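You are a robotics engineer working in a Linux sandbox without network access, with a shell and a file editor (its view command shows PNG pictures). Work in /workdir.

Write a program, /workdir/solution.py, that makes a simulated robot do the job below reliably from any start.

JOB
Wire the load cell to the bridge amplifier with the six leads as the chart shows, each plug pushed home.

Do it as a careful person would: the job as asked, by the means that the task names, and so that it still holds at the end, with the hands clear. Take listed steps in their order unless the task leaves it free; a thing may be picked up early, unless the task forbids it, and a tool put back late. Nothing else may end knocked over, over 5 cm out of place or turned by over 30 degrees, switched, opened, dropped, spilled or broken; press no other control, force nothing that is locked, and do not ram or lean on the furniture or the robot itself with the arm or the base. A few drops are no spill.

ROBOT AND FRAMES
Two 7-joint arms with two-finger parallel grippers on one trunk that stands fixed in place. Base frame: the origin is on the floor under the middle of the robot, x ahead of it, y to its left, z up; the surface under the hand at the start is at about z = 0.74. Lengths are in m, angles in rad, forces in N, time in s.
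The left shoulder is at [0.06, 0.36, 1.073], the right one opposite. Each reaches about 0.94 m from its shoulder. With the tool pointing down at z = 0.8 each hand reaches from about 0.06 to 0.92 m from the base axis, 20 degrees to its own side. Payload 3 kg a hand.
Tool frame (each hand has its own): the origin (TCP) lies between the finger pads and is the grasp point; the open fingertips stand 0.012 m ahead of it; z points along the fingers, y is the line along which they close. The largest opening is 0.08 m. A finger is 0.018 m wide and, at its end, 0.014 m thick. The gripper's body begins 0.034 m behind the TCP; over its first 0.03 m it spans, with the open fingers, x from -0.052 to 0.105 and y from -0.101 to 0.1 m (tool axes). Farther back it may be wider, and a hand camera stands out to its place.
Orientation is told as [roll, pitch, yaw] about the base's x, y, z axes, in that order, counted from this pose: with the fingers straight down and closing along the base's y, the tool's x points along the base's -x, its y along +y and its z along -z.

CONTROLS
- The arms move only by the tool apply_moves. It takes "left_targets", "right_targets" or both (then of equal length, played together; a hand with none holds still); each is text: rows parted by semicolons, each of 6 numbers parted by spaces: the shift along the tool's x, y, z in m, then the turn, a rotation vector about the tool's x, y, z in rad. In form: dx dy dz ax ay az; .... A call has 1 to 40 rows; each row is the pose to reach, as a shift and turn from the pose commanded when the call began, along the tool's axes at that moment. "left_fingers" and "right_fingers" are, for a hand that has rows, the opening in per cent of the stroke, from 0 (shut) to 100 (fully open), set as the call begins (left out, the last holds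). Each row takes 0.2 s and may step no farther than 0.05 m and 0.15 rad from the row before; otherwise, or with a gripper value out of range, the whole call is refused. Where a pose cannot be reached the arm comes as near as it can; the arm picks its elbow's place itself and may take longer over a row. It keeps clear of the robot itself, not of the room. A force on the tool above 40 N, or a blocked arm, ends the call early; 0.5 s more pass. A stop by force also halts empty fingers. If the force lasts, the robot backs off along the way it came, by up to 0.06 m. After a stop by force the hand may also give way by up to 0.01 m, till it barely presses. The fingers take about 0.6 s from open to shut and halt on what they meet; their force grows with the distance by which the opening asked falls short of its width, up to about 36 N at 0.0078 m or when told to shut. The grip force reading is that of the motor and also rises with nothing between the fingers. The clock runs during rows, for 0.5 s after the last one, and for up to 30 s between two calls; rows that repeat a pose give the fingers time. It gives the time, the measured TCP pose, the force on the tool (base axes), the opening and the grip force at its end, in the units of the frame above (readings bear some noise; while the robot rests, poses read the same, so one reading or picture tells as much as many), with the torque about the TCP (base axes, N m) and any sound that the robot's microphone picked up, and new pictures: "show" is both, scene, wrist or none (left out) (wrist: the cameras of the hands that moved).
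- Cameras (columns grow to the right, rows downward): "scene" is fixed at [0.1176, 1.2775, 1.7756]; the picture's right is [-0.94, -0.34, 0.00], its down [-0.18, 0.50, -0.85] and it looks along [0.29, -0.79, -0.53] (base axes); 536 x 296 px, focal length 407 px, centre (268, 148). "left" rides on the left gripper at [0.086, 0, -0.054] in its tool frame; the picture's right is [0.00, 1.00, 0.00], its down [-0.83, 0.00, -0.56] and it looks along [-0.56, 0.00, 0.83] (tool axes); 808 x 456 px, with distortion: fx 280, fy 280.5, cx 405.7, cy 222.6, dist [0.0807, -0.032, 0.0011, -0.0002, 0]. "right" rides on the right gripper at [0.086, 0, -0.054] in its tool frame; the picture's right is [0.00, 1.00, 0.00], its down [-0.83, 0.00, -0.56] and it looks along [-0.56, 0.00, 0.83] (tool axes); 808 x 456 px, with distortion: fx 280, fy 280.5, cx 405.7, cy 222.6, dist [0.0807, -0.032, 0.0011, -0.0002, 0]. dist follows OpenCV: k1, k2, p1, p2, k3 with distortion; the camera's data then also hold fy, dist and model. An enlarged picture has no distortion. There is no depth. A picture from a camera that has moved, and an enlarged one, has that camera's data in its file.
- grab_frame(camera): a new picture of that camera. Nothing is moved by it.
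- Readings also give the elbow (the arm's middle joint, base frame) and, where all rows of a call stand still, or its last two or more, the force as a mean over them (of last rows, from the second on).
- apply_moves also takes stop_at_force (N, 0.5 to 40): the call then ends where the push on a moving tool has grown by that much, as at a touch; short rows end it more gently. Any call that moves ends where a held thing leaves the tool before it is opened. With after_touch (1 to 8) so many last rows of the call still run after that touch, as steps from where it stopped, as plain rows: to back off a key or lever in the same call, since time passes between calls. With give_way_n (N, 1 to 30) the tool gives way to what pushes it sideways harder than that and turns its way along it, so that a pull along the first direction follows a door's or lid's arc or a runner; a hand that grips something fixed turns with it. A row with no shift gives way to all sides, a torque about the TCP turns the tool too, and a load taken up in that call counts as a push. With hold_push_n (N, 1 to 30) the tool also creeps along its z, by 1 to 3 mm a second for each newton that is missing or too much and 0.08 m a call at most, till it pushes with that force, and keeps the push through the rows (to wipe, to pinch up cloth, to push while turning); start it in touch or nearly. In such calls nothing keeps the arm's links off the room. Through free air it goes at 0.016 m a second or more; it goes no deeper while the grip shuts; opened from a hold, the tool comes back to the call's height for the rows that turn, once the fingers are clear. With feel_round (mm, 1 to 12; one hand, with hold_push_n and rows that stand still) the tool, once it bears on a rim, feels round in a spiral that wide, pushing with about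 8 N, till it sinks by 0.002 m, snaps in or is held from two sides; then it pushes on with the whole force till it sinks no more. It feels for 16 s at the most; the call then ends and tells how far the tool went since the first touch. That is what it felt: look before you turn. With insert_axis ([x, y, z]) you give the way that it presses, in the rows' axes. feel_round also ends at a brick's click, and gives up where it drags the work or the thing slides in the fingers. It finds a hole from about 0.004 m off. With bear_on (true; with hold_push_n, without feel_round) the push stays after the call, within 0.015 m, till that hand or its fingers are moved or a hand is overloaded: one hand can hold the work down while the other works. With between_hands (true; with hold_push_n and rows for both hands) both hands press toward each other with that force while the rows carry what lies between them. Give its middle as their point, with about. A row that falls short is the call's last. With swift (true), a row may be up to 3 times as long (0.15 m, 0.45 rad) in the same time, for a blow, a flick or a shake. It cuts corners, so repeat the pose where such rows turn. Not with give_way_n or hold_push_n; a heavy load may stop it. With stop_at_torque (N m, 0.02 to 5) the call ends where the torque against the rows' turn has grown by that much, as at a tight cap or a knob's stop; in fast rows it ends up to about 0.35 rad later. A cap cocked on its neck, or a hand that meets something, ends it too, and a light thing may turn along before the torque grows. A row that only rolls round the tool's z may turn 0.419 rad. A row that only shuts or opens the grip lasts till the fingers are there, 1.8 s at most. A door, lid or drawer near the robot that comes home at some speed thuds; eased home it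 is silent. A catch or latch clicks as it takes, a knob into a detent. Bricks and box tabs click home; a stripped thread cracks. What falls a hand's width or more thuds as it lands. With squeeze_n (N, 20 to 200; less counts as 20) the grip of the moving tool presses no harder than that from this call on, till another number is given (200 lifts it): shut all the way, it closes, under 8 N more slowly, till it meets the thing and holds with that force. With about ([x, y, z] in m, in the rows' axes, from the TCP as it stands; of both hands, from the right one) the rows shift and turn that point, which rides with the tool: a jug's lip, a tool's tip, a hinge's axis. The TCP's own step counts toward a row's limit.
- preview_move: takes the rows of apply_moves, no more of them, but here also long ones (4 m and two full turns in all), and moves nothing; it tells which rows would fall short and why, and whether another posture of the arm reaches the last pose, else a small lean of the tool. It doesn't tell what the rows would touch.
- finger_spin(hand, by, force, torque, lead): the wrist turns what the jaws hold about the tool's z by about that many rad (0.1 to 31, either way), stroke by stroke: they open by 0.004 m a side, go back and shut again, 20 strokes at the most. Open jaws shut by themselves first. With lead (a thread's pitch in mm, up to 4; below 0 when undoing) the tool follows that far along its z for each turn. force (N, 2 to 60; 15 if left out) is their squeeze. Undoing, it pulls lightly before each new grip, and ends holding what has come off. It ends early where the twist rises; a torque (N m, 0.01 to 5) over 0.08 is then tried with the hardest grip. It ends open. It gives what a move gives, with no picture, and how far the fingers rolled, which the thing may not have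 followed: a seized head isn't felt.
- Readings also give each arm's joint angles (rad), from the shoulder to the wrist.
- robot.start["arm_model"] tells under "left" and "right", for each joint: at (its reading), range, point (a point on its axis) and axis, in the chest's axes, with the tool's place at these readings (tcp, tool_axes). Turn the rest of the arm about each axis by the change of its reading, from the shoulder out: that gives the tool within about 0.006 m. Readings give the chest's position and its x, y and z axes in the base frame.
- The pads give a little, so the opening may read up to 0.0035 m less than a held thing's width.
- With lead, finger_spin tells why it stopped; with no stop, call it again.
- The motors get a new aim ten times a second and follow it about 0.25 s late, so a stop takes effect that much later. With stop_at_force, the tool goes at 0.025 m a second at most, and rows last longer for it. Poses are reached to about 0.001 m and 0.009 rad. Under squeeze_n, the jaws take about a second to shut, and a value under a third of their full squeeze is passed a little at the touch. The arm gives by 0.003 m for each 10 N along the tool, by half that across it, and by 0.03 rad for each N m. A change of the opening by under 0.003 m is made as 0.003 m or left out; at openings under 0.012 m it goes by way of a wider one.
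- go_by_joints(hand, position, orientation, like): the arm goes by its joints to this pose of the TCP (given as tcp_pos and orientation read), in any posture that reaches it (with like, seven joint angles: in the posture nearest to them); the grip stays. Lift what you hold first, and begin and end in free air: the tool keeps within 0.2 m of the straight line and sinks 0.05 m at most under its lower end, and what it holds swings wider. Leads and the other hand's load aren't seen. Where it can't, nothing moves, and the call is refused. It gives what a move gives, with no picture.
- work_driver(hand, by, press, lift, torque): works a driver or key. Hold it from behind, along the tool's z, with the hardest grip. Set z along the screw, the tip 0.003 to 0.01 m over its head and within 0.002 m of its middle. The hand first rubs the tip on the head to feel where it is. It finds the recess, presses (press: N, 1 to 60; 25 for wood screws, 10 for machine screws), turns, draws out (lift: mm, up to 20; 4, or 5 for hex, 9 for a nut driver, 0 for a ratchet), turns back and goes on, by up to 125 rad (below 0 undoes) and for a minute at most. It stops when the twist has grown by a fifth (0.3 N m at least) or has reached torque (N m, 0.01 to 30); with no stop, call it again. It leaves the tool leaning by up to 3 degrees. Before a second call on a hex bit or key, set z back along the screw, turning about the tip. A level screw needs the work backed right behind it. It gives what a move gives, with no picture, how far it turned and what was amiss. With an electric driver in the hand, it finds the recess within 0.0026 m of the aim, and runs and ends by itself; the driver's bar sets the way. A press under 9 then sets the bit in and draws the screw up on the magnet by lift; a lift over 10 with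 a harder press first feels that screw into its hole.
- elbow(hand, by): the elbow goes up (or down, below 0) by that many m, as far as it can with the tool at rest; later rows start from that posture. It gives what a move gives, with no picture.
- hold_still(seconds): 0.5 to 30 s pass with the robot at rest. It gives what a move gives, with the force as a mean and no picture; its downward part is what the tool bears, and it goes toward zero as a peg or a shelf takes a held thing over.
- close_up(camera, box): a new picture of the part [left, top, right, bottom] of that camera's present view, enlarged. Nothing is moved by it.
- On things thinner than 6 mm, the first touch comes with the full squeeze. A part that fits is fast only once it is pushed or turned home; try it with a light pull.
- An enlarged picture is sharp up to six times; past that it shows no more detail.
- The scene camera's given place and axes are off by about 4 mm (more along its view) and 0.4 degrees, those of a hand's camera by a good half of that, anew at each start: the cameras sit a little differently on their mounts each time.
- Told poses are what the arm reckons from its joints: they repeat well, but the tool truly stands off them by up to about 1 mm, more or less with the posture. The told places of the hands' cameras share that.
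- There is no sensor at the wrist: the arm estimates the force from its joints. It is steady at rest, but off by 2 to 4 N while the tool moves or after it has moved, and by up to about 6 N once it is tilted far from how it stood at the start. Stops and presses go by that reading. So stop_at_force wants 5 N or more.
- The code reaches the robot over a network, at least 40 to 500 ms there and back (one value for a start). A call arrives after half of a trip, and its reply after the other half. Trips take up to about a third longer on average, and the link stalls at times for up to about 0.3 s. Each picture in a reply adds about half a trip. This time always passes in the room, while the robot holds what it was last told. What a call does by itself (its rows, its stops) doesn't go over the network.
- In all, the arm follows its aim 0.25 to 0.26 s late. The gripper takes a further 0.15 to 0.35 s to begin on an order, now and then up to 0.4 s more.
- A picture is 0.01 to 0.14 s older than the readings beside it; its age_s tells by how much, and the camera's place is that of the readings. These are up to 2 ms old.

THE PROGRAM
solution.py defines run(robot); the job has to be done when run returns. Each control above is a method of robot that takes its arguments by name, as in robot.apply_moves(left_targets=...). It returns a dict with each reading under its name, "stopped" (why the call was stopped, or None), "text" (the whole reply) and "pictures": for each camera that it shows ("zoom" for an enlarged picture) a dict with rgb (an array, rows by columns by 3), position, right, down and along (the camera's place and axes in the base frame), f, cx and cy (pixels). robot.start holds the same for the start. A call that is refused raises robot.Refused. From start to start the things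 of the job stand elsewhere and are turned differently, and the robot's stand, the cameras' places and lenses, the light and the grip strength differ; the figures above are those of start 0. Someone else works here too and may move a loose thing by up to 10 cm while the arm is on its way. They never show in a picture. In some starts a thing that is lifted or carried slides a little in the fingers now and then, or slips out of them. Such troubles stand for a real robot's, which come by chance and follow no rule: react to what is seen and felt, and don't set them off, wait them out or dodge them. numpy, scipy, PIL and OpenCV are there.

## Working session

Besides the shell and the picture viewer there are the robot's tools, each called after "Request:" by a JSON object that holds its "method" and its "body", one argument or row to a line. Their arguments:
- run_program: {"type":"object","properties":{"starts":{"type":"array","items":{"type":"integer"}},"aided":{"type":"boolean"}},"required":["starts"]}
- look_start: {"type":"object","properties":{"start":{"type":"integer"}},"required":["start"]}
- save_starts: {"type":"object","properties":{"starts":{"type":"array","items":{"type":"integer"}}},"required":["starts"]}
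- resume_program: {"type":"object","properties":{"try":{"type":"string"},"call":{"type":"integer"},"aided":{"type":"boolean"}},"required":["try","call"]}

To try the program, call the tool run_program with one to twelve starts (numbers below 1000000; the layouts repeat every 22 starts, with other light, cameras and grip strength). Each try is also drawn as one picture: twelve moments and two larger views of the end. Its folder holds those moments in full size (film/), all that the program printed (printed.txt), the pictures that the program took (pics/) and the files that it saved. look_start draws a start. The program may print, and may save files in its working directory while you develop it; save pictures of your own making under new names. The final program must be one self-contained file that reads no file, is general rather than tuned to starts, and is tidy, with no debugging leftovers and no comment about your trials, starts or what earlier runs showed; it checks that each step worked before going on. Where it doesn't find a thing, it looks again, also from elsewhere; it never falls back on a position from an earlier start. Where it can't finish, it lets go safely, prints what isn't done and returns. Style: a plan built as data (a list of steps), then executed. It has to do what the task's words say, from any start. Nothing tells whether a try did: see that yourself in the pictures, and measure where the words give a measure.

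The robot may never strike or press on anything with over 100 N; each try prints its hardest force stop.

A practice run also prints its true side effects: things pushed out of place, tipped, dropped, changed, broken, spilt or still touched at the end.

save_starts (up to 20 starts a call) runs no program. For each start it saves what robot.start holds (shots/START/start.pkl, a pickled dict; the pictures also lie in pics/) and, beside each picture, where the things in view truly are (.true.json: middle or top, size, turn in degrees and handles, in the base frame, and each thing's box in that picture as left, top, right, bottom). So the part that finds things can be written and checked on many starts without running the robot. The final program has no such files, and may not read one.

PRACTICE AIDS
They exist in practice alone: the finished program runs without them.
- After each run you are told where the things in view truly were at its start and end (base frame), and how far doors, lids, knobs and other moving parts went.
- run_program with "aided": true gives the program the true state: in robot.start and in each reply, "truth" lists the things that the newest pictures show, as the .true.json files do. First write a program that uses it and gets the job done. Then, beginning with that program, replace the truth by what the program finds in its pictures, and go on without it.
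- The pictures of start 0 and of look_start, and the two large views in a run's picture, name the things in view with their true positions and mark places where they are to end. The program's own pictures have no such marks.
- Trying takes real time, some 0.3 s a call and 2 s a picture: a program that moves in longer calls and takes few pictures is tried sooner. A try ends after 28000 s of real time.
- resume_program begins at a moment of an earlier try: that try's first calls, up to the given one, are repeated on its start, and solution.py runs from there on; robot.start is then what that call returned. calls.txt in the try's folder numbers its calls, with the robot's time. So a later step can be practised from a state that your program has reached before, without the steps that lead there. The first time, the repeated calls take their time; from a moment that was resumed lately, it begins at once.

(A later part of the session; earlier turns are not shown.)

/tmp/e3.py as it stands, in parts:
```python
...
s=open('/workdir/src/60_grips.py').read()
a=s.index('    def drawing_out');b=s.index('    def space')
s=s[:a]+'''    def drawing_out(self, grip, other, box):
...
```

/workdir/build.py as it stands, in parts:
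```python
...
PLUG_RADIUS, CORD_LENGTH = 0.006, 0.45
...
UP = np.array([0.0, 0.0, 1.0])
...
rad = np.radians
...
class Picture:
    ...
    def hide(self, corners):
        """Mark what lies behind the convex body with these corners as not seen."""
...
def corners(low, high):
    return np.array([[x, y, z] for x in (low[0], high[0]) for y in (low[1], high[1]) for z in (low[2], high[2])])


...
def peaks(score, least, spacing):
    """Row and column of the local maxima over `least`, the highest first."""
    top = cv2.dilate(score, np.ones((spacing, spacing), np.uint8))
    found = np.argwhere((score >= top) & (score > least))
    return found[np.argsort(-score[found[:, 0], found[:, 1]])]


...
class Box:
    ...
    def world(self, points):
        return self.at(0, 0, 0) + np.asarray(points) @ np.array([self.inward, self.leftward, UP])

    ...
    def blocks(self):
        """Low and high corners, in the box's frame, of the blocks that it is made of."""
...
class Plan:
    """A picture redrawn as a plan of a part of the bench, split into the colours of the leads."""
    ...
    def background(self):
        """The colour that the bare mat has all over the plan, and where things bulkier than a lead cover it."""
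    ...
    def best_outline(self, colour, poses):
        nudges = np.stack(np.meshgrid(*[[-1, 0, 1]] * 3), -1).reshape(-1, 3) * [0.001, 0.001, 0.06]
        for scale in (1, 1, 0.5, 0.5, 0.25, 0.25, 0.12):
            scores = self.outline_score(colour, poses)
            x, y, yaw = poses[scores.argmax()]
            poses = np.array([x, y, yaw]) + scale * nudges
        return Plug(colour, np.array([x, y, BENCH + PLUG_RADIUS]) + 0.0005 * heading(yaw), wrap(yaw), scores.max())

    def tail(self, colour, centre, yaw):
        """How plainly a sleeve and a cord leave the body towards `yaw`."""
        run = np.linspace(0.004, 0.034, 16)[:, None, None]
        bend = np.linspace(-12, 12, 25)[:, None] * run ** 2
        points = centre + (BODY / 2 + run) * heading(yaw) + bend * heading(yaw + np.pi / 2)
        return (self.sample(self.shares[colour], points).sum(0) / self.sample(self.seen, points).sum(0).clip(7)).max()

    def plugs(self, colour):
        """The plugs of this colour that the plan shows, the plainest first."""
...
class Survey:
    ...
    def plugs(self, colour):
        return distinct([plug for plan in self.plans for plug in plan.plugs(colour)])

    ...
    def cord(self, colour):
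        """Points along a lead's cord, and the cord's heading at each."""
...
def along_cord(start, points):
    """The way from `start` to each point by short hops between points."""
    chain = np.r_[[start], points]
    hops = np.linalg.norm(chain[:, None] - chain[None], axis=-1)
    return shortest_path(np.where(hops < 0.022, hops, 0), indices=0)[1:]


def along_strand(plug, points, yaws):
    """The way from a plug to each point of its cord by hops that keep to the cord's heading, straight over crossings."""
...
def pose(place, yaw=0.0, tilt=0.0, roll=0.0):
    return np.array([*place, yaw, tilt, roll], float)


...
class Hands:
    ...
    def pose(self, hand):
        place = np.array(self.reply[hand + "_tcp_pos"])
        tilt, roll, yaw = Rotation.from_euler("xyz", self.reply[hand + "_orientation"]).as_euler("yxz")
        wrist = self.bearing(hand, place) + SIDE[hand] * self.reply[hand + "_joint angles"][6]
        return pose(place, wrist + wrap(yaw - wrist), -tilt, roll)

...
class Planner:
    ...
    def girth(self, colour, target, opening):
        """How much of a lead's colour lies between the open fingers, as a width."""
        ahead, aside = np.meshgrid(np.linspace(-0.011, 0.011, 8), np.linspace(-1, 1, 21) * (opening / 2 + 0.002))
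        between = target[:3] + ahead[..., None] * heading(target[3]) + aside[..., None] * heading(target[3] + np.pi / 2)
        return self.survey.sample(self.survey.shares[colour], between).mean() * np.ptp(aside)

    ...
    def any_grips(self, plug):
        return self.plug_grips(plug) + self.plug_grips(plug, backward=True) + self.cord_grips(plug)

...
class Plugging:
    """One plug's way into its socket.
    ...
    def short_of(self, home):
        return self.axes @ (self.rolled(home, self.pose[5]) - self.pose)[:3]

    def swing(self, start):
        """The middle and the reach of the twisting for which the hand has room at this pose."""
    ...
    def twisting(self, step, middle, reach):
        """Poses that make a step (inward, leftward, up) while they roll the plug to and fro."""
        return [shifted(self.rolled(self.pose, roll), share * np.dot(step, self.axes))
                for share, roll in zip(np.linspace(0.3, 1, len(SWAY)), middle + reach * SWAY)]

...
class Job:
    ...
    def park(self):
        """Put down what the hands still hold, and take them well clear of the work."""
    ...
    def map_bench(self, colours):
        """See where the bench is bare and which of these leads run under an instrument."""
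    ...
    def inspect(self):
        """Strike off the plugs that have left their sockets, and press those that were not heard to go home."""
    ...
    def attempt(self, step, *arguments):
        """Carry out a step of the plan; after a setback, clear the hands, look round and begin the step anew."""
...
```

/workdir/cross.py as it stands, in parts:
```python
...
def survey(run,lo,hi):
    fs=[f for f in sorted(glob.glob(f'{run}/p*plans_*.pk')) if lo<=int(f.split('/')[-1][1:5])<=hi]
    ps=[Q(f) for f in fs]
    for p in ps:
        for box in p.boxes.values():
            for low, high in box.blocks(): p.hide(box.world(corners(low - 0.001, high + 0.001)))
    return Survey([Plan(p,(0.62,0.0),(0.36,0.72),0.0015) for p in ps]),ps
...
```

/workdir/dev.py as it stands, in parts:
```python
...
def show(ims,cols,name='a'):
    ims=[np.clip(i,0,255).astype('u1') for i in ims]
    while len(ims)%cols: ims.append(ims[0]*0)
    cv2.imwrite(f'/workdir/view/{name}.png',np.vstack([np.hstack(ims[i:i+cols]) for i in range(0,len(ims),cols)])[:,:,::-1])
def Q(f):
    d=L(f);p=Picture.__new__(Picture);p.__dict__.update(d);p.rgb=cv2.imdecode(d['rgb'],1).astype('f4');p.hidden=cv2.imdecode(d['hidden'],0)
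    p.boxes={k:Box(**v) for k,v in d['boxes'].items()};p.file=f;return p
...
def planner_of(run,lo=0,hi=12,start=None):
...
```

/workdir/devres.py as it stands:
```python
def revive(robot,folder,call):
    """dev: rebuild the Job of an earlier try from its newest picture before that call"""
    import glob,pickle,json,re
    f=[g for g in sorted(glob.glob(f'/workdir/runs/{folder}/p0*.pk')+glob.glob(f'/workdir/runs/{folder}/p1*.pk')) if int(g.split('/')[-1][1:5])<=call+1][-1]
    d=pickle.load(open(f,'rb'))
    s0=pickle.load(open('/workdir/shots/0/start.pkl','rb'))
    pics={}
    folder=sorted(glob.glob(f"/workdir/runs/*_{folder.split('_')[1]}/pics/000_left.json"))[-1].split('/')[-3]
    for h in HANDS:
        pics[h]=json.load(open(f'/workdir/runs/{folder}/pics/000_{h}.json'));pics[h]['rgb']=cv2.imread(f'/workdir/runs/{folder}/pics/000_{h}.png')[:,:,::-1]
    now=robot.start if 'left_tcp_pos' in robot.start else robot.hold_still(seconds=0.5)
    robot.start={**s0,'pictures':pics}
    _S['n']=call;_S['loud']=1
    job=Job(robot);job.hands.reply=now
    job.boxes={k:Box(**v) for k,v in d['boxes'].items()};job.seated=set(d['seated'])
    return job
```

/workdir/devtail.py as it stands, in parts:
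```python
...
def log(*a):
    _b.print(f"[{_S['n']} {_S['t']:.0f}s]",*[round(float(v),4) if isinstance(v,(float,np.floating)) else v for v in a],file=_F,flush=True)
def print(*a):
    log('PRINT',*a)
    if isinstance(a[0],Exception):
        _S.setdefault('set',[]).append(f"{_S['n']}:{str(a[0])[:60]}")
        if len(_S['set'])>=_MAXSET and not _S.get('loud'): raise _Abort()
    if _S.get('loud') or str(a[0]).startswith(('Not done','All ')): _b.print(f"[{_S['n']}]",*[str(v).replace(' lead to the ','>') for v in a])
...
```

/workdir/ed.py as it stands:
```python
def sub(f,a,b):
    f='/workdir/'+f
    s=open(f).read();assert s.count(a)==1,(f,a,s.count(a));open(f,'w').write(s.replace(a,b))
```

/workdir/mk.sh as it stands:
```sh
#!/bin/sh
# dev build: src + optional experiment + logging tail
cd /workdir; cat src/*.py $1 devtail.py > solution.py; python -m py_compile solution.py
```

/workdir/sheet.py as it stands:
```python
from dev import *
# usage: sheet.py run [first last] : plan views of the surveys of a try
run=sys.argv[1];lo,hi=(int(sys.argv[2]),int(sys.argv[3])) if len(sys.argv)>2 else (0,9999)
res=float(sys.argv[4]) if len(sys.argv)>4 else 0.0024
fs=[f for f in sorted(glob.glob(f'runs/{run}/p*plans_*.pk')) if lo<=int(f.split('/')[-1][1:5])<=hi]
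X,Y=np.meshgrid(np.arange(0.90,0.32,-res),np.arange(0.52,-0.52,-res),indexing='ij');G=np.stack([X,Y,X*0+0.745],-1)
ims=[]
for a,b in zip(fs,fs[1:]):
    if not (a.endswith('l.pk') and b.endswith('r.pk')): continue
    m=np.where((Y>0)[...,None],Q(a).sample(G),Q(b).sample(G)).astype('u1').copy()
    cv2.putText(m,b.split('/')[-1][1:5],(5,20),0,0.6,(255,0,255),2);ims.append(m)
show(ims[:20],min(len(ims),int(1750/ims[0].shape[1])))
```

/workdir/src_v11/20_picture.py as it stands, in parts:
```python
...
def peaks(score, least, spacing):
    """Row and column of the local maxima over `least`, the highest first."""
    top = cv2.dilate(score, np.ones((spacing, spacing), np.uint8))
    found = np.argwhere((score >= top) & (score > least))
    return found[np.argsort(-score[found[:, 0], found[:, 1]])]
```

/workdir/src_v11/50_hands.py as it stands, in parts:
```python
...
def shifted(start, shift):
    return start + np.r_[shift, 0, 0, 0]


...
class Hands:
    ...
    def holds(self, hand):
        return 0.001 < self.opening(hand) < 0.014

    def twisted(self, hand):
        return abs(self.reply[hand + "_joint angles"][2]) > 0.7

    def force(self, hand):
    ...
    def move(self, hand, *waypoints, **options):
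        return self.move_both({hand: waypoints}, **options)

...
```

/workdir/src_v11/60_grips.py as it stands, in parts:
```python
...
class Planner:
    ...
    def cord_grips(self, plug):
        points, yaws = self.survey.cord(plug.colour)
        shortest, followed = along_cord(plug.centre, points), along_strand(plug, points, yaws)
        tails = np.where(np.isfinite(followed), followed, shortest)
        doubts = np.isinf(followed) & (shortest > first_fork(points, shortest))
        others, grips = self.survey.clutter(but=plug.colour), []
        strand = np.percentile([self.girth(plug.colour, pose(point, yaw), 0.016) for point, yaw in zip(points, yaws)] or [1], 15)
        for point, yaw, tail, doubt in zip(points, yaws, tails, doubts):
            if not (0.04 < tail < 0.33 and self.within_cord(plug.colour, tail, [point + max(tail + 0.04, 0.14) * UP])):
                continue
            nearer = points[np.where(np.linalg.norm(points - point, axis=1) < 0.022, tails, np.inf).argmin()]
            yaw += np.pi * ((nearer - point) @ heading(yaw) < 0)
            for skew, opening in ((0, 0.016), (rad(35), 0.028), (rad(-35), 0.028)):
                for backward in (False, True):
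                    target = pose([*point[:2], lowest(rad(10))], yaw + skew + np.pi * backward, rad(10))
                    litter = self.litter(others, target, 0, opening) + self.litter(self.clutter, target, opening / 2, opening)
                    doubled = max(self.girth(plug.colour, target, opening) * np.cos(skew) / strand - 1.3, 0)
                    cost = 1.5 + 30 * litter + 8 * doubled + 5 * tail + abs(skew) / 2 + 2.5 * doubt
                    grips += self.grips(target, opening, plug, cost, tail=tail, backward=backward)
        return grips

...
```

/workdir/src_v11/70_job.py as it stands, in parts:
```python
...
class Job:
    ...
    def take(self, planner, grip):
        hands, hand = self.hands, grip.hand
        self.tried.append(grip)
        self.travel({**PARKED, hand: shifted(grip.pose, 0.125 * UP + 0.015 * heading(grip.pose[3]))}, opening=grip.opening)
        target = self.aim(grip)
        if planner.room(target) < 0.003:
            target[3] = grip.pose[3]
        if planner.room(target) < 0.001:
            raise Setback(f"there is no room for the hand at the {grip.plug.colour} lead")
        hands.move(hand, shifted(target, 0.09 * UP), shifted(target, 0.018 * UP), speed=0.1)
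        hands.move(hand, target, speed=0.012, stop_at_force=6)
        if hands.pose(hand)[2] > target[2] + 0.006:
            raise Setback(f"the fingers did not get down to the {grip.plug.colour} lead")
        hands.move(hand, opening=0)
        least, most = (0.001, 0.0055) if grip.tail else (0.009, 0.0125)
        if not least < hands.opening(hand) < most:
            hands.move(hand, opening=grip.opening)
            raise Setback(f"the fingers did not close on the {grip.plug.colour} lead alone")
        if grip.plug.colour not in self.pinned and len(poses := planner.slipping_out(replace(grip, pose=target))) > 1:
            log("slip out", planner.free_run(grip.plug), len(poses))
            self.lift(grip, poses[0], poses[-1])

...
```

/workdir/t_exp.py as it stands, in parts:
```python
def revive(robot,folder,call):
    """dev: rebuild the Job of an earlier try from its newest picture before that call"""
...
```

View /workdir/view/a.png

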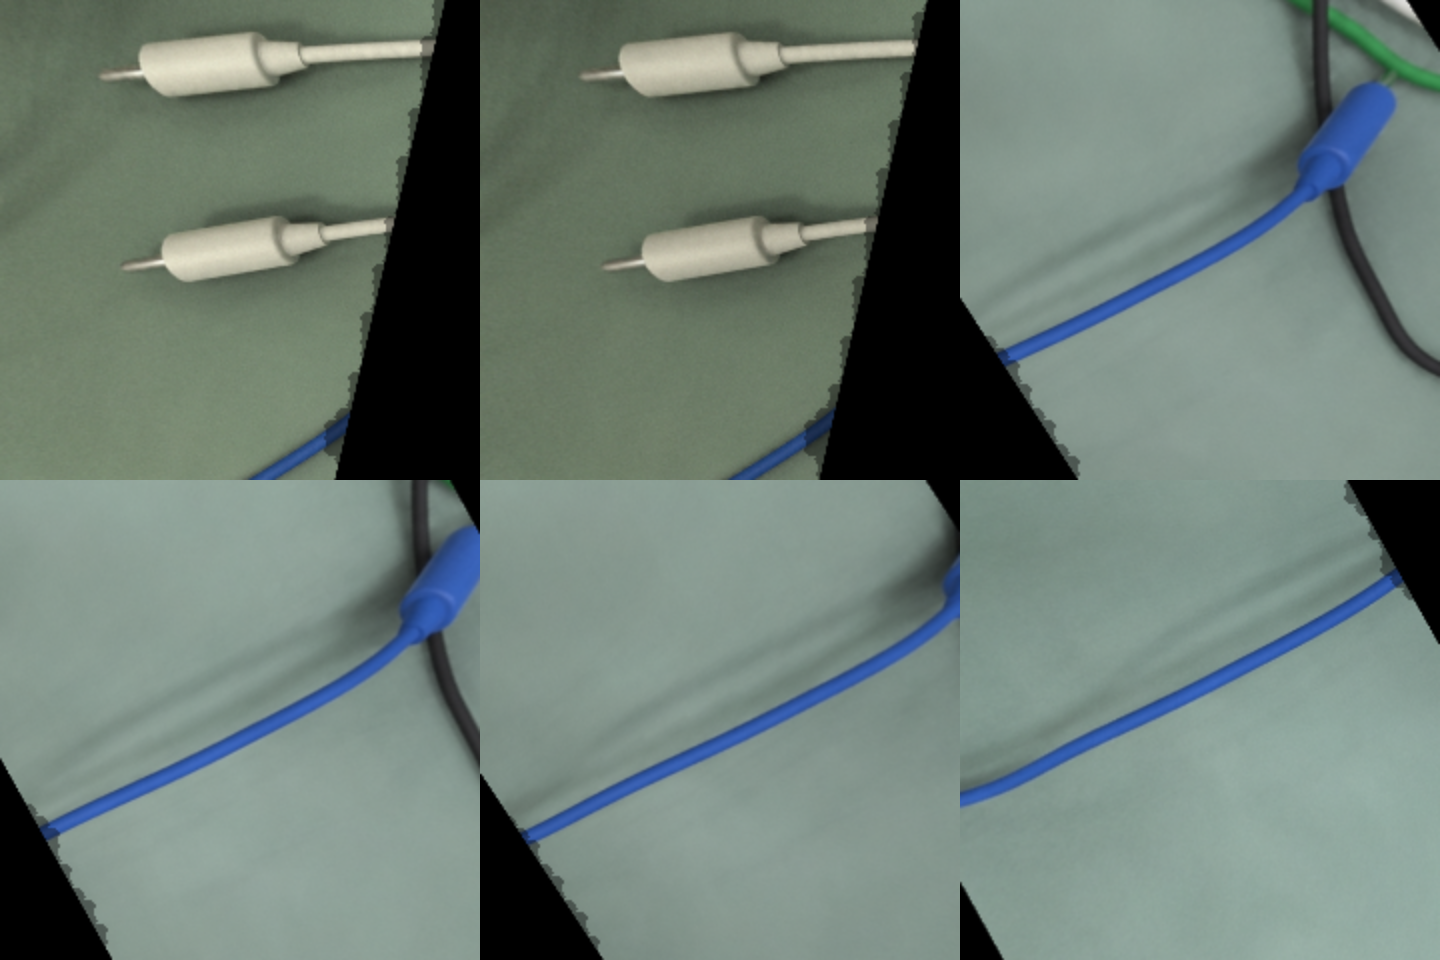

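```bash
cd /workdir && cat > /tmp/p8.py <<'E'
from dev import *
p=Q('runs/065_start183/p0203_aim_rz.pk')
for box in p.boxes.values():
    for low, high in box.blocks(): p.hide(box.world(corners(low - 0.001, high + 0.001)))
pl=Plan(p,np.array([0.645,-0.276]),0.06,0.0005)
print(pl.plugs('white'))
b=cv2.blur(pl.shares['white'],(21,21));print([(pl.grid[r,c,:2],b[r,c]) for r,c in peaks(b,0.2,43)])
q=pl.best_outline('white',np.array([[0.644,-0.266,rad(97)]]));print(q,pl.tail('white',q.centre,q.yaw),pl.tail('white',q.centre,q.yaw+np.pi))
mat,bulky=pl.background()
g=lambda a:np.repeat(a[...,None]*255.,3,-1)
show([cv2.resize(i[::-1,::-1].astype('f4'),None,fx=2,fy=2) for i in (pl.rgb,mat,g(pl.shares['white']))],3)
E
python /tmp/p8.py; python - <<'E'
import glob,re,numpy as np
n=0;k=0
for f in glob.glob('/workdir/runs/06[05]*/joints.txt'):
    for l in open(f):
        for q in re.findall(r' q\[([^]]*)\]',l):
            q=np.array(eval(q));n+=1
            if abs(q[2])<0.7 and abs(q[4])>1.8: k+=1;print(f[14:26],l.split()[0],end='; ') if k<70 else 0
print(n,k)
E
```

```text
[<white 0.691,-0.261 99d s0.79>]
[(array([ 0.6895, -0.2535]), np.float32(1.0)), (array([ 0.6895, -0.253 ]), np.float32(1.0)), (array([ 0.6895, -0.2525]), np.float32(1.0)), (array([ 0.6895, -0.252 ]), np.float32(1.0)), (array([ 0.69 , -0.258]), np.float32(1.0)), (array([ 0.6895, -0.2515]), np.float32(1.0)), (array([ 0.69  , -0.2575]), np.float32(1.0)), (array([ 0.69 , -0.257]), np.float32(1.0)), (array([ 0.69 , -0.255]), np.float32(1.0)), (array([ 0.69  , -0.2565]), np.float32(1.0)), (array([ 0.69 , -0.256]), np.float32(1.0)), (array([ 0.69  , -0.2555]), np.float32(1.0)), (array([ 0.69 , -0.254]), np.float32(1.0)), (array([ 0.69  , -0.2545]), np.float32(1.0)), (array([ 0.69  , -0.2535]), np.float32(1.0)), (array([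 0.69 , -0.253]), np.float32(1.0)), (array([ 0.6905, -0.2605]), np.float32(1.0)), (array([ 0.69  , -0.2525]), np.float32(1.0)), (array([ 0.69 , -0.252]), np.float32(1.0)), (array([ 0.69  , -0.2515]), np.float32(1.0)), (array([ 0.69 , -0.251]), np.float32(1.0)), (array([ 0.6905, -0.262 ]), np.float32(1.0)), (array([ 0.6905, -0.2615]), np.float32(1.0)), (array([ 0.6905, -0.261 ]), np.float32(1.0)), (array([ 0.6905, -0.2585]), np.float32(1.0)), (array([ 0.6905, -0.26  ]), np.float32(1.0)), (array([ 0.6905, -0.2595]), np.float32(1.0)), (array([ 0.6905, -0.259 ]), np.float32(1.0)), (array([ 0.6905, -0.2575]), np.float32(1.0)), (array([ 0.6905, -0.258 ]), np.float32(1.0)), (array([ 0.6905, -0.257 ]), np.float32(1.0)), (array([ 0.6905, -0.2565]), np.float32(1.0)), (array([ 0.691 , -0.2605]), np.float32(1.0)), (array([ 0.6905, -0.256 ]), np.float32(1.0)), (array([ 0.6905, -0.2555]), np.float32(1.0)), (array([ 0.6905, -0.255 ]), np.float32(1.0)), (array([ 0.6905, -0.2545]), np.float32(1.0)), (array([ 0.6905, -0.254 ]), np.float32(1.0)), (array([ 0.6905, -0.2535]), np.float32(1.0)), (array([ 0.6905, -0.253 ]), np.float32(1.0)), (array([ 0.691 , -0.2645]), np.float32(1.0)), (array([ 0.691, -0.264]), np.float32(1.0)), (array([ 0.691 , -0.2635]), np.float32(1.0)), (array([ 0.691, -0.263]), np.float32(1.0)), (array([ 0.691 , -0.2625]), np.float32(1.0)), (array([ 0.691, -0.262]), np.float32(1.0)), (array([ 0.691 , -0.2615]), np.float32(1.0)), (array([ 0.691, -0.261]), np.float32(1.0)), (array([ 0.691 , -0.2565]), np.float32(1.0)), (array([ 0.691, -0.26 ]), np.float32(1.0)), (array([ 0.691 , -0.2595]), np.float32(1.0)), (array([ 0.691, -0.259]), np.float32(1.0)), (array([ 0.691 , -0.2585]), np.float32(1.0)), (array([ 0.691, -0.258]), np.float32(1.0)), (array([ 0.691 , -0.2575]), np.float32(1.0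)), (array([ 0.691, -0.257]), np.float32(1.0)), (array([ 0.6915, -0.264 ]), np.float32(1.0)), (array([ 0.691, -0.256]), np.float32(1.0)), (array([ 0.691 , -0.2555]), np.float32(1.0)), (array([ 0.6915, -0.2645]), np.float32(1.0)), (array([ 0.6915, -0.263 ]), np.float32(1.0)), (array([ 0.6915, -0.2635]), np.float32(1.0)), (array([ 0.6915, -0.2625]), np.float32(1.0)), (array([ 0.6915, -0.262 ]), np.float32(1.0)), (array([ 0.692, -0.264]), np.float32(1.0)), (array([ 0.6915, -0.2615]), np.float32(1.0)), (array([ 0.6915, -0.261 ]), np.float32(1.0)), (array([ 0.692 , -0.2645]), np.float32(1.0)), (array([ 0.692 , -0.2635]), np.float32(1.0)), (array([ 0.6445, -0.2675]), np.float32(0.99096006))]
<white 0.644,-0.266 102d s0.72> 0.25718883 0.9988944
065_start186 185; 065_start186 186; 060_start137 66; 060_start137 67; 060_start137 70; 060_start137 71; 060_start137 72; 060_start144 425; 060_start144 426; 060_start144 427; 060_start142 135; 060_start142 136; 060_start142 137; 060_start147 111; 060_start147 112; 060_start147 113; 060_start147 114; 060_start147 115; 060_start147 116; 060_start147 117; 060_start147 118; 065_start179 94; 065_start179 95; 065_start179 96; 065_start179 97; 065_start179 98; 065_start197 52; 065_start197 53; 065_start197 54; 065_start197 55; 065_start197 77; 065_start197 78; 065_start197 79; 065_start197 80; 065_start197 175; 065_start197 176; 065_start197 177; 065_start197 178; 065_start197 179; 065_start197 180; 065_start197 181; 065_start197 182; 060_start153 52; 060_start153 53; 060_start153 54; 060_start153 55; 060_start153 96; 060_start153 97; 060_start153 98; 060_start153 99; 060_start153 100; 060_start153 243; 060_start153 244; 060_start153 245; 060_start153 246; 060_start153 247; 060_start153 248; 060_start153 560; 060_start153 561; 060_start153 562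; 060_start135 92; 060_start135 93; 060_start135 94; 060_start135 95; 060_start135 96; 060_start135 464; 060_start135 465; 060_start135 466; 060_start135 467; 19774 89
```

View /workdir/view/a.png

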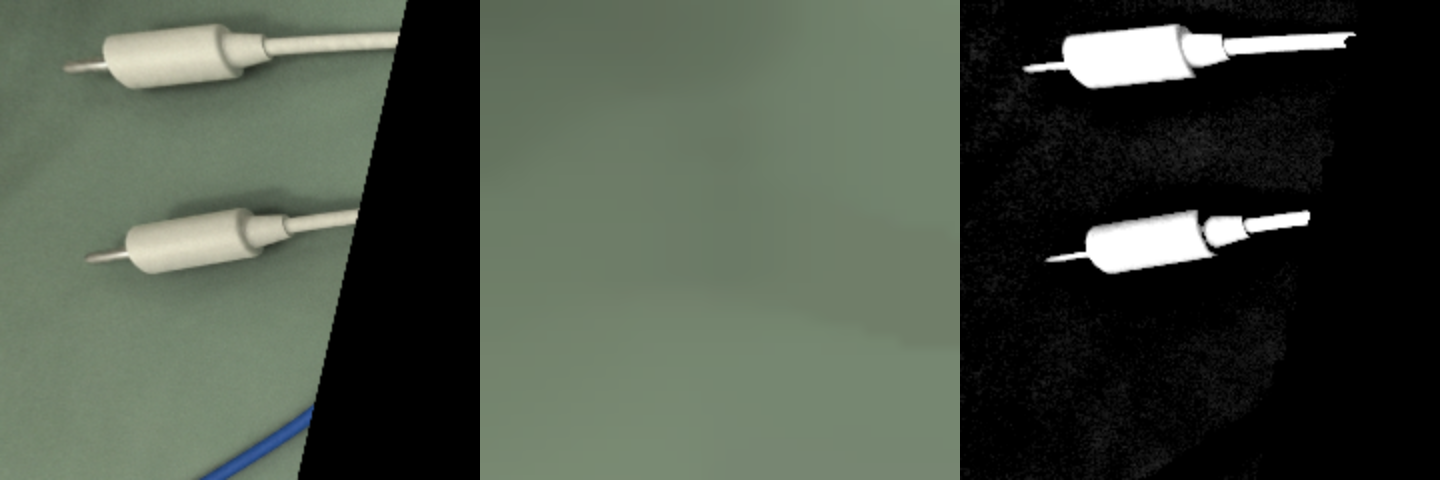

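```bash
cd /workdir && cat > e12.py <<'E'
from ed import sub
sub('src/20_picture.py','''    """Row and column of the local maxima over `least`, the highest first."""''','''    """Row and column of the local maxima over `least`, the highest first; flat tops are thinned out."""''')
sub('src/20_picture.py','''    found = np.argwhere((score >= top) & (score > least))
''','''    found = np.argwhere((score >= top) & (score > least))
    found = found[np.unique(found // (spacing // 4), axis=0, return_index=True)[1]]
''')
E
python e12.py; cat > /tmp/p9.py <<'E'
from dev import *
p=Q('runs/065_start183/p0203_aim_rz.pk')
print(Plan(p,np.array([0.645,-0.276]),0.06,0.0005).plugs('white'))
pl,ps=planner_of('065_start183',218,219)
for p in pl.survey.plugs('white')[:2]:
    print(p)
    for g in sorted(pl.any_grips(p),key=lambda g:g.cost)[:6]: print('  ',g.hand,g.pose[:2],round(np.degrees(g.pose[3])),round(g.cost,2),round(g.tail,3),g.backward)
    pts,yaws=pl.survey.cord('white')
    print(np.isfinite(along_cord(p.centre,pts)).sum(),np.isfinite(along_strand(p,pts,yaws)).sum(),len(pts),np.percentile([pl.girth('white',pose(a,b),0.016) for a,b in zip(pts,yaws)],[5,15,30,50,75]))
E
python /tmp/p9.py; python sheet.py 065_start183 218 219 0.001
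```

```text
[<white 0.691,-0.260 99d s0.79>, <white 0.644,-0.266 101d s0.73>]
<white 0.644,-0.266 97d s0.83>
   right [ 0.645  -0.2752] 77 0.7 0.0 False
   right [ 0.656 -0.372] -70 6.93 0.106 True
   right [ 0.656 -0.372] 110 7.12 0.106 False
   right [ 0.6545 -0.3525] 99 8.3 0.087 False
   right [ 0.656 -0.372] 75 8.44 0.106 False
   right [ 0.6545 -0.3525] -81 8.75 0.087 True
89 80 104 [0.0006 0.0014 0.0033 0.0037 0.0041]
<white 0.690,-0.261 92d s0.79>
   right [ 0.674  -0.4965] -42 9.72 0.272 False
   right [ 0.6725 -0.495 ] -46 9.87 0.274 False
   right [ 0.668 -0.489] -31 10.2 0.281 False
   right [ 0.68  -0.501] -26 10.32 0.264 False
   right [ 0.6665 -0.4845] -35 10.81 0.286 False
   right [ 0.6875 -0.5025] -7 11.86 0.257 False
89 80 104 [0.0006 0.0014 0.0033 0.0037 0.0041]
```

View /workdir/view/a.png

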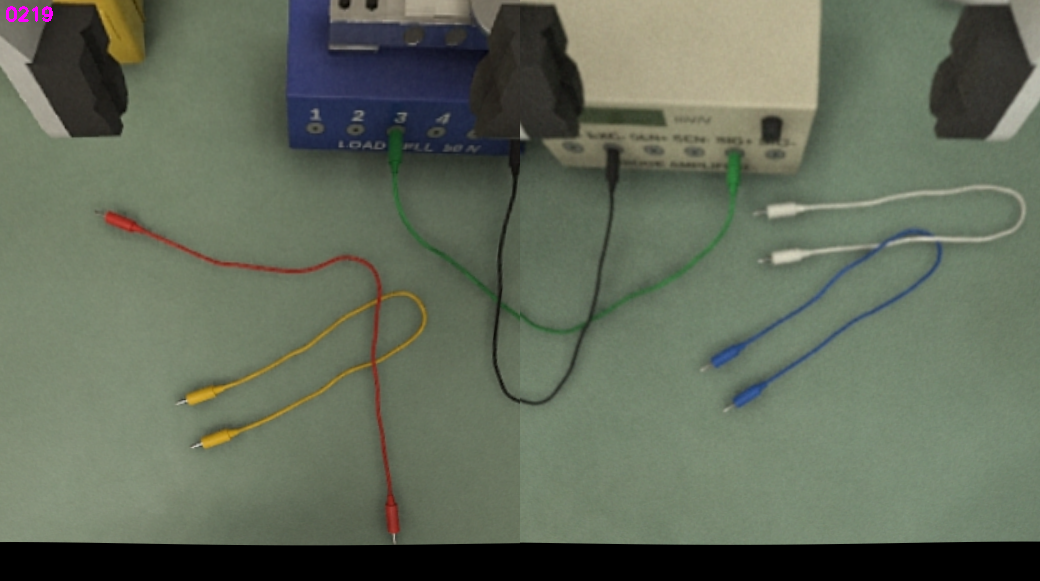

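```bash
cd /workdir && cat > e12.py <<'E'
from ed import sub
G='src/60_grips.py';J='src/70_job.py'
sub(G,'''        strand = np.percentile([self.girth(plug.colour, pose(point, yaw), 0.016) for point, yaw in zip(points, yaws)] or [1], 15)
        for point, yaw, tail, doubt in zip(points, yaws, tails, doubts):
''','''        traced = [place for place in zip(points, yaws, tails, doubts) if place[2] < CORD_LENGTH]
        strand = np.percentile([self.girth(plug.colour, pose(point, yaw), 0.016) for point, yaw, *_ in traced] or [1], 15)
        for point, yaw, tail, doubt in traced:
''')
sub(J,'''        hands.move(hand, opening=0)
        least, most = (0.001, 0.0055) if grip.tail else (0.009, 0.0125)
''','''        hands.move(hand, opening=0)
        for _ in range(2):
            if not hands.holds(hand):       # the lead may be propped up on others
                hands.move(hand, opening=grip.opening)
                hands.move(hand, shifted(hands.pose(hand), 0.011 * UP), speed=0.03)
                hands.move(hand, opening=0)
        least, most = (0.001, 0.0055) if grip.tail else (0.009, 0.0125)
''')
sub('src/50_hands.py','''        return abs(self.reply[hand + "_joint angles"][2]) > 0.7
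''','''        """Whether the upper arm or the forearm has turned over."""
        angles = self.reply[hand + "_joint angles"]
        return abs(angles[2]) > 0.7 or abs(angles[4]) > 2
''')
E
python e12.py; python /tmp/p9.py | head -8; python - <<'E'
import glob,re,numpy as np
for f in sorted(glob.glob('/workdir/runs/06[05]*/joints.txt')):
    t=open(f[:-10]+'log.txt').read()
    marks=[int(m) for m in re.findall(r'\[(\d+) \d+s\] landing',t)]
    J={int(l.split()[0]):l for l in open(f)}
    for n,l in J.items():
        for h,q,w in re.findall(r'(left|right) .*? q\[([^]]*)\].*? w([-.\d]+)',l):
            q=np.array(eval(q))
            if abs(q[2])<0.7 and abs(q[4])>2 and any(0<n-m<=3 for m in marks) and float(w)<0.014: print(f[14:26],n,h,q)
E
grep -E "^\[(4[5-9]|5[0-9])[0-9] " runs/065_start189/log.txt | grep -v -E "push|landing" | cut -c1-150; grep -h "did not close" runs/05[14]*/log.txt runs/06[04]*/log.txt | wc -l
```

```text
[<white 0.691,-0.260 99d s0.79>, <white 0.644,-0.266 101d s0.73>]
<white 0.644,-0.266 97d s0.83>
   right [ 0.645  -0.2752] 77 0.7 0.0 False
   right [ 0.65   -0.3075] 66 2.03 0.042 False
   right [ 0.65  -0.315] 61 2.14 0.049 False
   right [ 0.65   -0.3165] 61 2.45 0.051 False
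   right [ 0.6725 -0.495 ] -46 2.66 0.232 True
   right [ 0.674  -0.4965] -42 2.67 0.234 True
[455 961s] lie [-0.5  0.   1.4  0.7] 0.793
[472 988s] red [<red 0.595,0.113 39d s0.71>]
[472 988s] relocate <right 0.568,0.075 64d/10 cost 1.73 tail 0.05 >
[485 1015s] red [<red 0.582,0.063 28d s0.69>]
[485 1015s] direct cell <left 0.575,0.058 8d/30 cost 0.85 tail 0.00 > 
[496 1038s] lie [ 1.9  0.   0.8 -0. ] 0.7699
[515 1069s] inspect 11 11 11 0
[517 1076s] untwist right [ 0.5218 -0.4692  1.0998 -0.002  -0.004  -0.001 ]
[521 1084s] blue [<blue 0.584,-0.072 -53d s0.67>]
[521 1084s] relocate <left 0.522,0.026 -56d/10 cost 2.08 tail 0.12 >
[534 1115s] blue [<blue 0.517,0.081 -53d s0.66>]
[534 1115s] direct amplifier <right 0.511,0.088 -53d/30 cost 0.71 tail 0.00 > 
[545 1139s] lie [-2.   0.   0.7 -1. ] 0.6857
[564 1170s] inspect 12 12 12 0
[565 1174s] untwist left [ 0.5206  0.4698  1.1008 -0.005  -0.002  -0.002 ]
[567 1181s] PRINT All twelve plugs are home.
[567 1181s] real 2866.4029 cpu 41.7535
11
```

```bash
cd /workdir; cat devres.py > t_exp.py; cat >> t_exp.py <<'E'

_feed=Plugging.feed;_C={'n':0}
def _short_feed(s,home):
    if s.box.name=='amplifier' and _C['n']<5:
        _C['n']+=1;log('sabotaged feed',_C['n'])
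        for _ in range(8):
            gap,_,low=s.short_of(home)
            if gap<0.0045: break
            s.move(*s.twisting([min(0.002,gap-0.004),0,0.6*low],*s.swing(s.pose)))
        return
    _feed(s,home)
Plugging.feed=_short_feed
def run(robot):
    job=revive(robot,'064_start167',413)
    job.order=['green','white','black','blue','yellow','red']
    job.park();job.inspect();job.map_bench([]);job.snagged={'red'}
    print(job.attempt(job.connect,5));job.attempt(job.inspect);job.attempt(job.park)
    print(len(job.seated))
E
./mk.sh t_exp.py; ls runs/064_start167/pics | head -3
```

```text
000_left.json
000_left.png
000_right.json
```

Request:
{"method": "resume_program", "body": {
  "try": "064_start167",
  "call": 413,
  "aided": true
}}

```text
start 167: the program ran to its end; ended at 1818 s after 336 calls; force stops 0; side effects: none; picture: runs/066_start167/film.png
truly, at the start (base frame, m): red lead middle [0.804, 0.208, 0.742]; red plug middle [0.716, 0.32, 0.746], turned 38.0 degrees; red plug middle [0.757, 0.342, 0.746], turned 31.0 degrees; blue lead middle [0.693, -0.47, 0.742]; blue plug middle [0.611, -0.355, 0.746], turned 43.0 degrees; blue plug middle [0.652, -0.335, 0.746], turned -158.0 degrees; green lead middle [0.657, -0.124, 0.742]; green plug middle [0.683, 0.016, 0.746], turned 156.0 degrees; green plug middle [0.726, 0.0, 0.746], turned 154.0 degrees; white lead middle [0.663, -0.392, 0.745]; white plug middle [0.658, -0.253, 0.746], turned 127.0 degrees; white plug middle [0.704, -0.258, 0.746], turned 171.0 degrees; yellow lead middle [0.674, 0.174, 0.742]; yellow plug middle [0.612, 0.302, 0.746], turned -176.0 degrees; yellow plug middle [0.656, 0.315, 0.746], turned 22.0 degrees; black lead middle [0.41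, -0.163, 0.742]
truly, at the end (base frame, m): red lead middle [0.635, -0.025, 0.762]; red plug middle [0.748, -0.13, 0.78], turned 91.0 degrees; red plug middle [0.745, 0.142, 0.78], turned 94.0 degrees; blue lead middle [0.637, -0.05, 0.755]; blue plug middle [0.745, 0.105, 0.78], turned -86.0 degrees; blue plug middle [0.751, -0.204, 0.78], turned 85.0 degrees; green lead middle [0.649, -0.11, 0.755]; green plug middle [0.747, 0.068, 0.78], turned -83.0 degrees; green plug middle [0.753, -0.278, 0.78], turned -83.0 degrees; white lead middle [0.649, -0.145, 0.755]; white plug middle [0.748, 0.031, 0.78], turned -86.0 degrees; white plug middle [0.755, -0.315, 0.78], turned -83.0 degrees; yellow lead middle [0.657, -0.13, 0.764]; yellow plug middle [0.749, -0.006, 0.78], turned 91.0 degrees; yellow plug middle [0.752, -0.241, 0.78], turned -88.0 degrees; black lead middle [0.616, -0.111, 0.753]
[554] the red plug did not go home
[647] the red lead did not come up freely
[742] True
[749] 12
12 seated 2 0 ['554:the red plug did not go home', '647:the red lead did not come up freely']
```

```bash
cd /workdir; cut -c1-200 runs/066_start167/log.txt | grep -v landing | sed -e 's/the force on the tool changed by as much.*/ASKED/'; python sheet.py 066_start167 413 749 0.0022
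```

```text
[414 1010s] untwist left [ 0.5186  0.4702  1.099   0.003   0.005  -0.005 ]
[415 1012s] untwist right [ 0.5201 -0.4702  1.1002 -0.002  -0.005   0.    ]
[419 1019s] inspect 10 10 0 0
[440 1046s] draw out [<red 0.719,0.317 110d s0.68>, <red 0.758,0.339 122d s0.62>] <left 0.719,0.317 -70d/0 cost 1.00 tail 0.00 back> [0.3835 0.5296] [0.4344 0.444 ] [0.0601 0.1166 0.006 ] 2
[455 1103s] drawn True [ 0.0006 -0.0004  0.0007  0.0017 -0.002  -0.003 ] [ 2.4  0.1 -1.3] [12.3  5.2 -0.3]
[485 1170s] red [<red 0.434,0.442 112d s0.74>, <red 0.751,0.385 18d s0.70>]
[485 1170s] direct amplifier <left 0.743,0.382 18d/30 cost 0.00 tail 0.00 > 
[498 1221s] lie [ 1.2  0.   0.9 -0.3] 0.7903
[503 1230s] sabotaged feed 1
[513 1249s] sabotaged feed 2
[523 1271s] sabotaged feed 3
[533 1291s] sabotaged feed 4
[543 1311s] sabotaged feed 5
[549 1326s] trouble the red plug did not go home
[552 1347s]    ! stopped in row 6 (left hand): ASKED
[554 1350s] PRINT the red plug did not go home
[555 1354s] untwist left [0.5179 0.4691 1.1001 0.005  0.002  0.002 ]
[559 1360s] inspect 10 10 0 0
[572 1385s] red [<red 0.603,0.212 85d s0.70>]
[572 1385s] direct amplifier <right 0.602,0.203 65d/30 cost 0.74 tail 0.00 > 
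[585 1434s] lie [-7.5  0.  -1.1  3.6] 0.5517
[587 1436s] lie [-8.2  0.   0.8 -7.7] 0.583
[594 1450s]   push 10.8:-2 10.6:1 10.6:8 NO [ 8.5  1.8 -1.4] -0.0001
[600 1460s] lie [  6.    0.    1.1 -17.8] 0.542
[602 1463s] lie [-8.  -0.   0.9 -7.5] 0.5897
[609 1476s]   push 10.9:-1 10.5:2 10.5:9 NO [ 9.   2.3 -1.8] -0.0003
[616 1490s] lie [-8.2 -0.   1.3 -4.6] 0.552
[618 1493s] lie [-8.  -0.   1.4 -5.6] 0.5684
[625 1507s]   push 11.5:1 10.6:4 10.6:11 NO [11.5  1.7 -0.9] -0.0005
[631 1517s] lie [-7.6 -0.  -1.   4.1] 0.5543
[633 1520s] lie [-8.3 -0.   0.8 -7.7] 0.5886
[639 1531s]   push 10.6:1 10.6:8 NO [ 8.   2.4 -1.8] -0.0001
[642 1538s] trouble the red plug did not go into its socket
[643 1550s]    ! stopped in row 8 (right hand): ASKED
[645 1560s]    ! stopped in row 20 (right hand): ASKED
[647 1564s] PRINT the red lead did not come up freely
[649 1571s] untwist right [ 0.5216 -0.4717  1.0992  0.005  -0.002   0.    ]
[653 1578s] inspect 10 10 0 0
[671 1602s] red [<red 0.713,-0.133 31d s0.57>, <red 0.714,-0.122 -14d s0.49>]
[671 1602s] relocate <left 0.568,-0.111 4d/10 cost 4.74 tail 0.15 >
[684 1645s] red [<red 0.535,0.002 56d s0.74>, <red 0.679,-0.104 -19d s0.69>]
[684 1645s] direct amplifier <right 0.529,-0.006 56d/30 cost 0.00 tail 0.00 > 
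[698 1698s] lie [-1.5  0.   0.5 -0. ] 0.7092
[712 1729s]   push 12.1:3 10.1:6 8.6:5 6.7:4 5.4:8 4.6:8 3.9:8 3.1:9 2.6:6 1.5:8 SNAP [ 8.4 -1.5 -0.8] -0.0001
[717 1736s] red [<red 0.545,0.151 117d s0.72>]
[717 1736s] direct cell <right 0.549,0.143 117d/30 cost 0.00 tail 0.00 > 
[725 1761s] box cell [0.0013 0.0009 0.0013] 0.493
[728 1768s] lie [-1.   0.   0.5  0.7] 0.761
[740 1794s]   push 12.1:3 10.7:5 8.5:4 6.3:5 5.0:9 4.5:4 2.5:7 0.7:6 SNAP [ 5.8  0.  -0.6] -0.0
[742 1798s] PRINT True
[747 1810s] box cell [-0.0019 -0.0007 -0.001 ] 0.2449
[747 1810s] inspect 12 12 2 0
[749 1818s] PRINT 12
[749 1818s] real 3137.6441 cpu 29.7927
```

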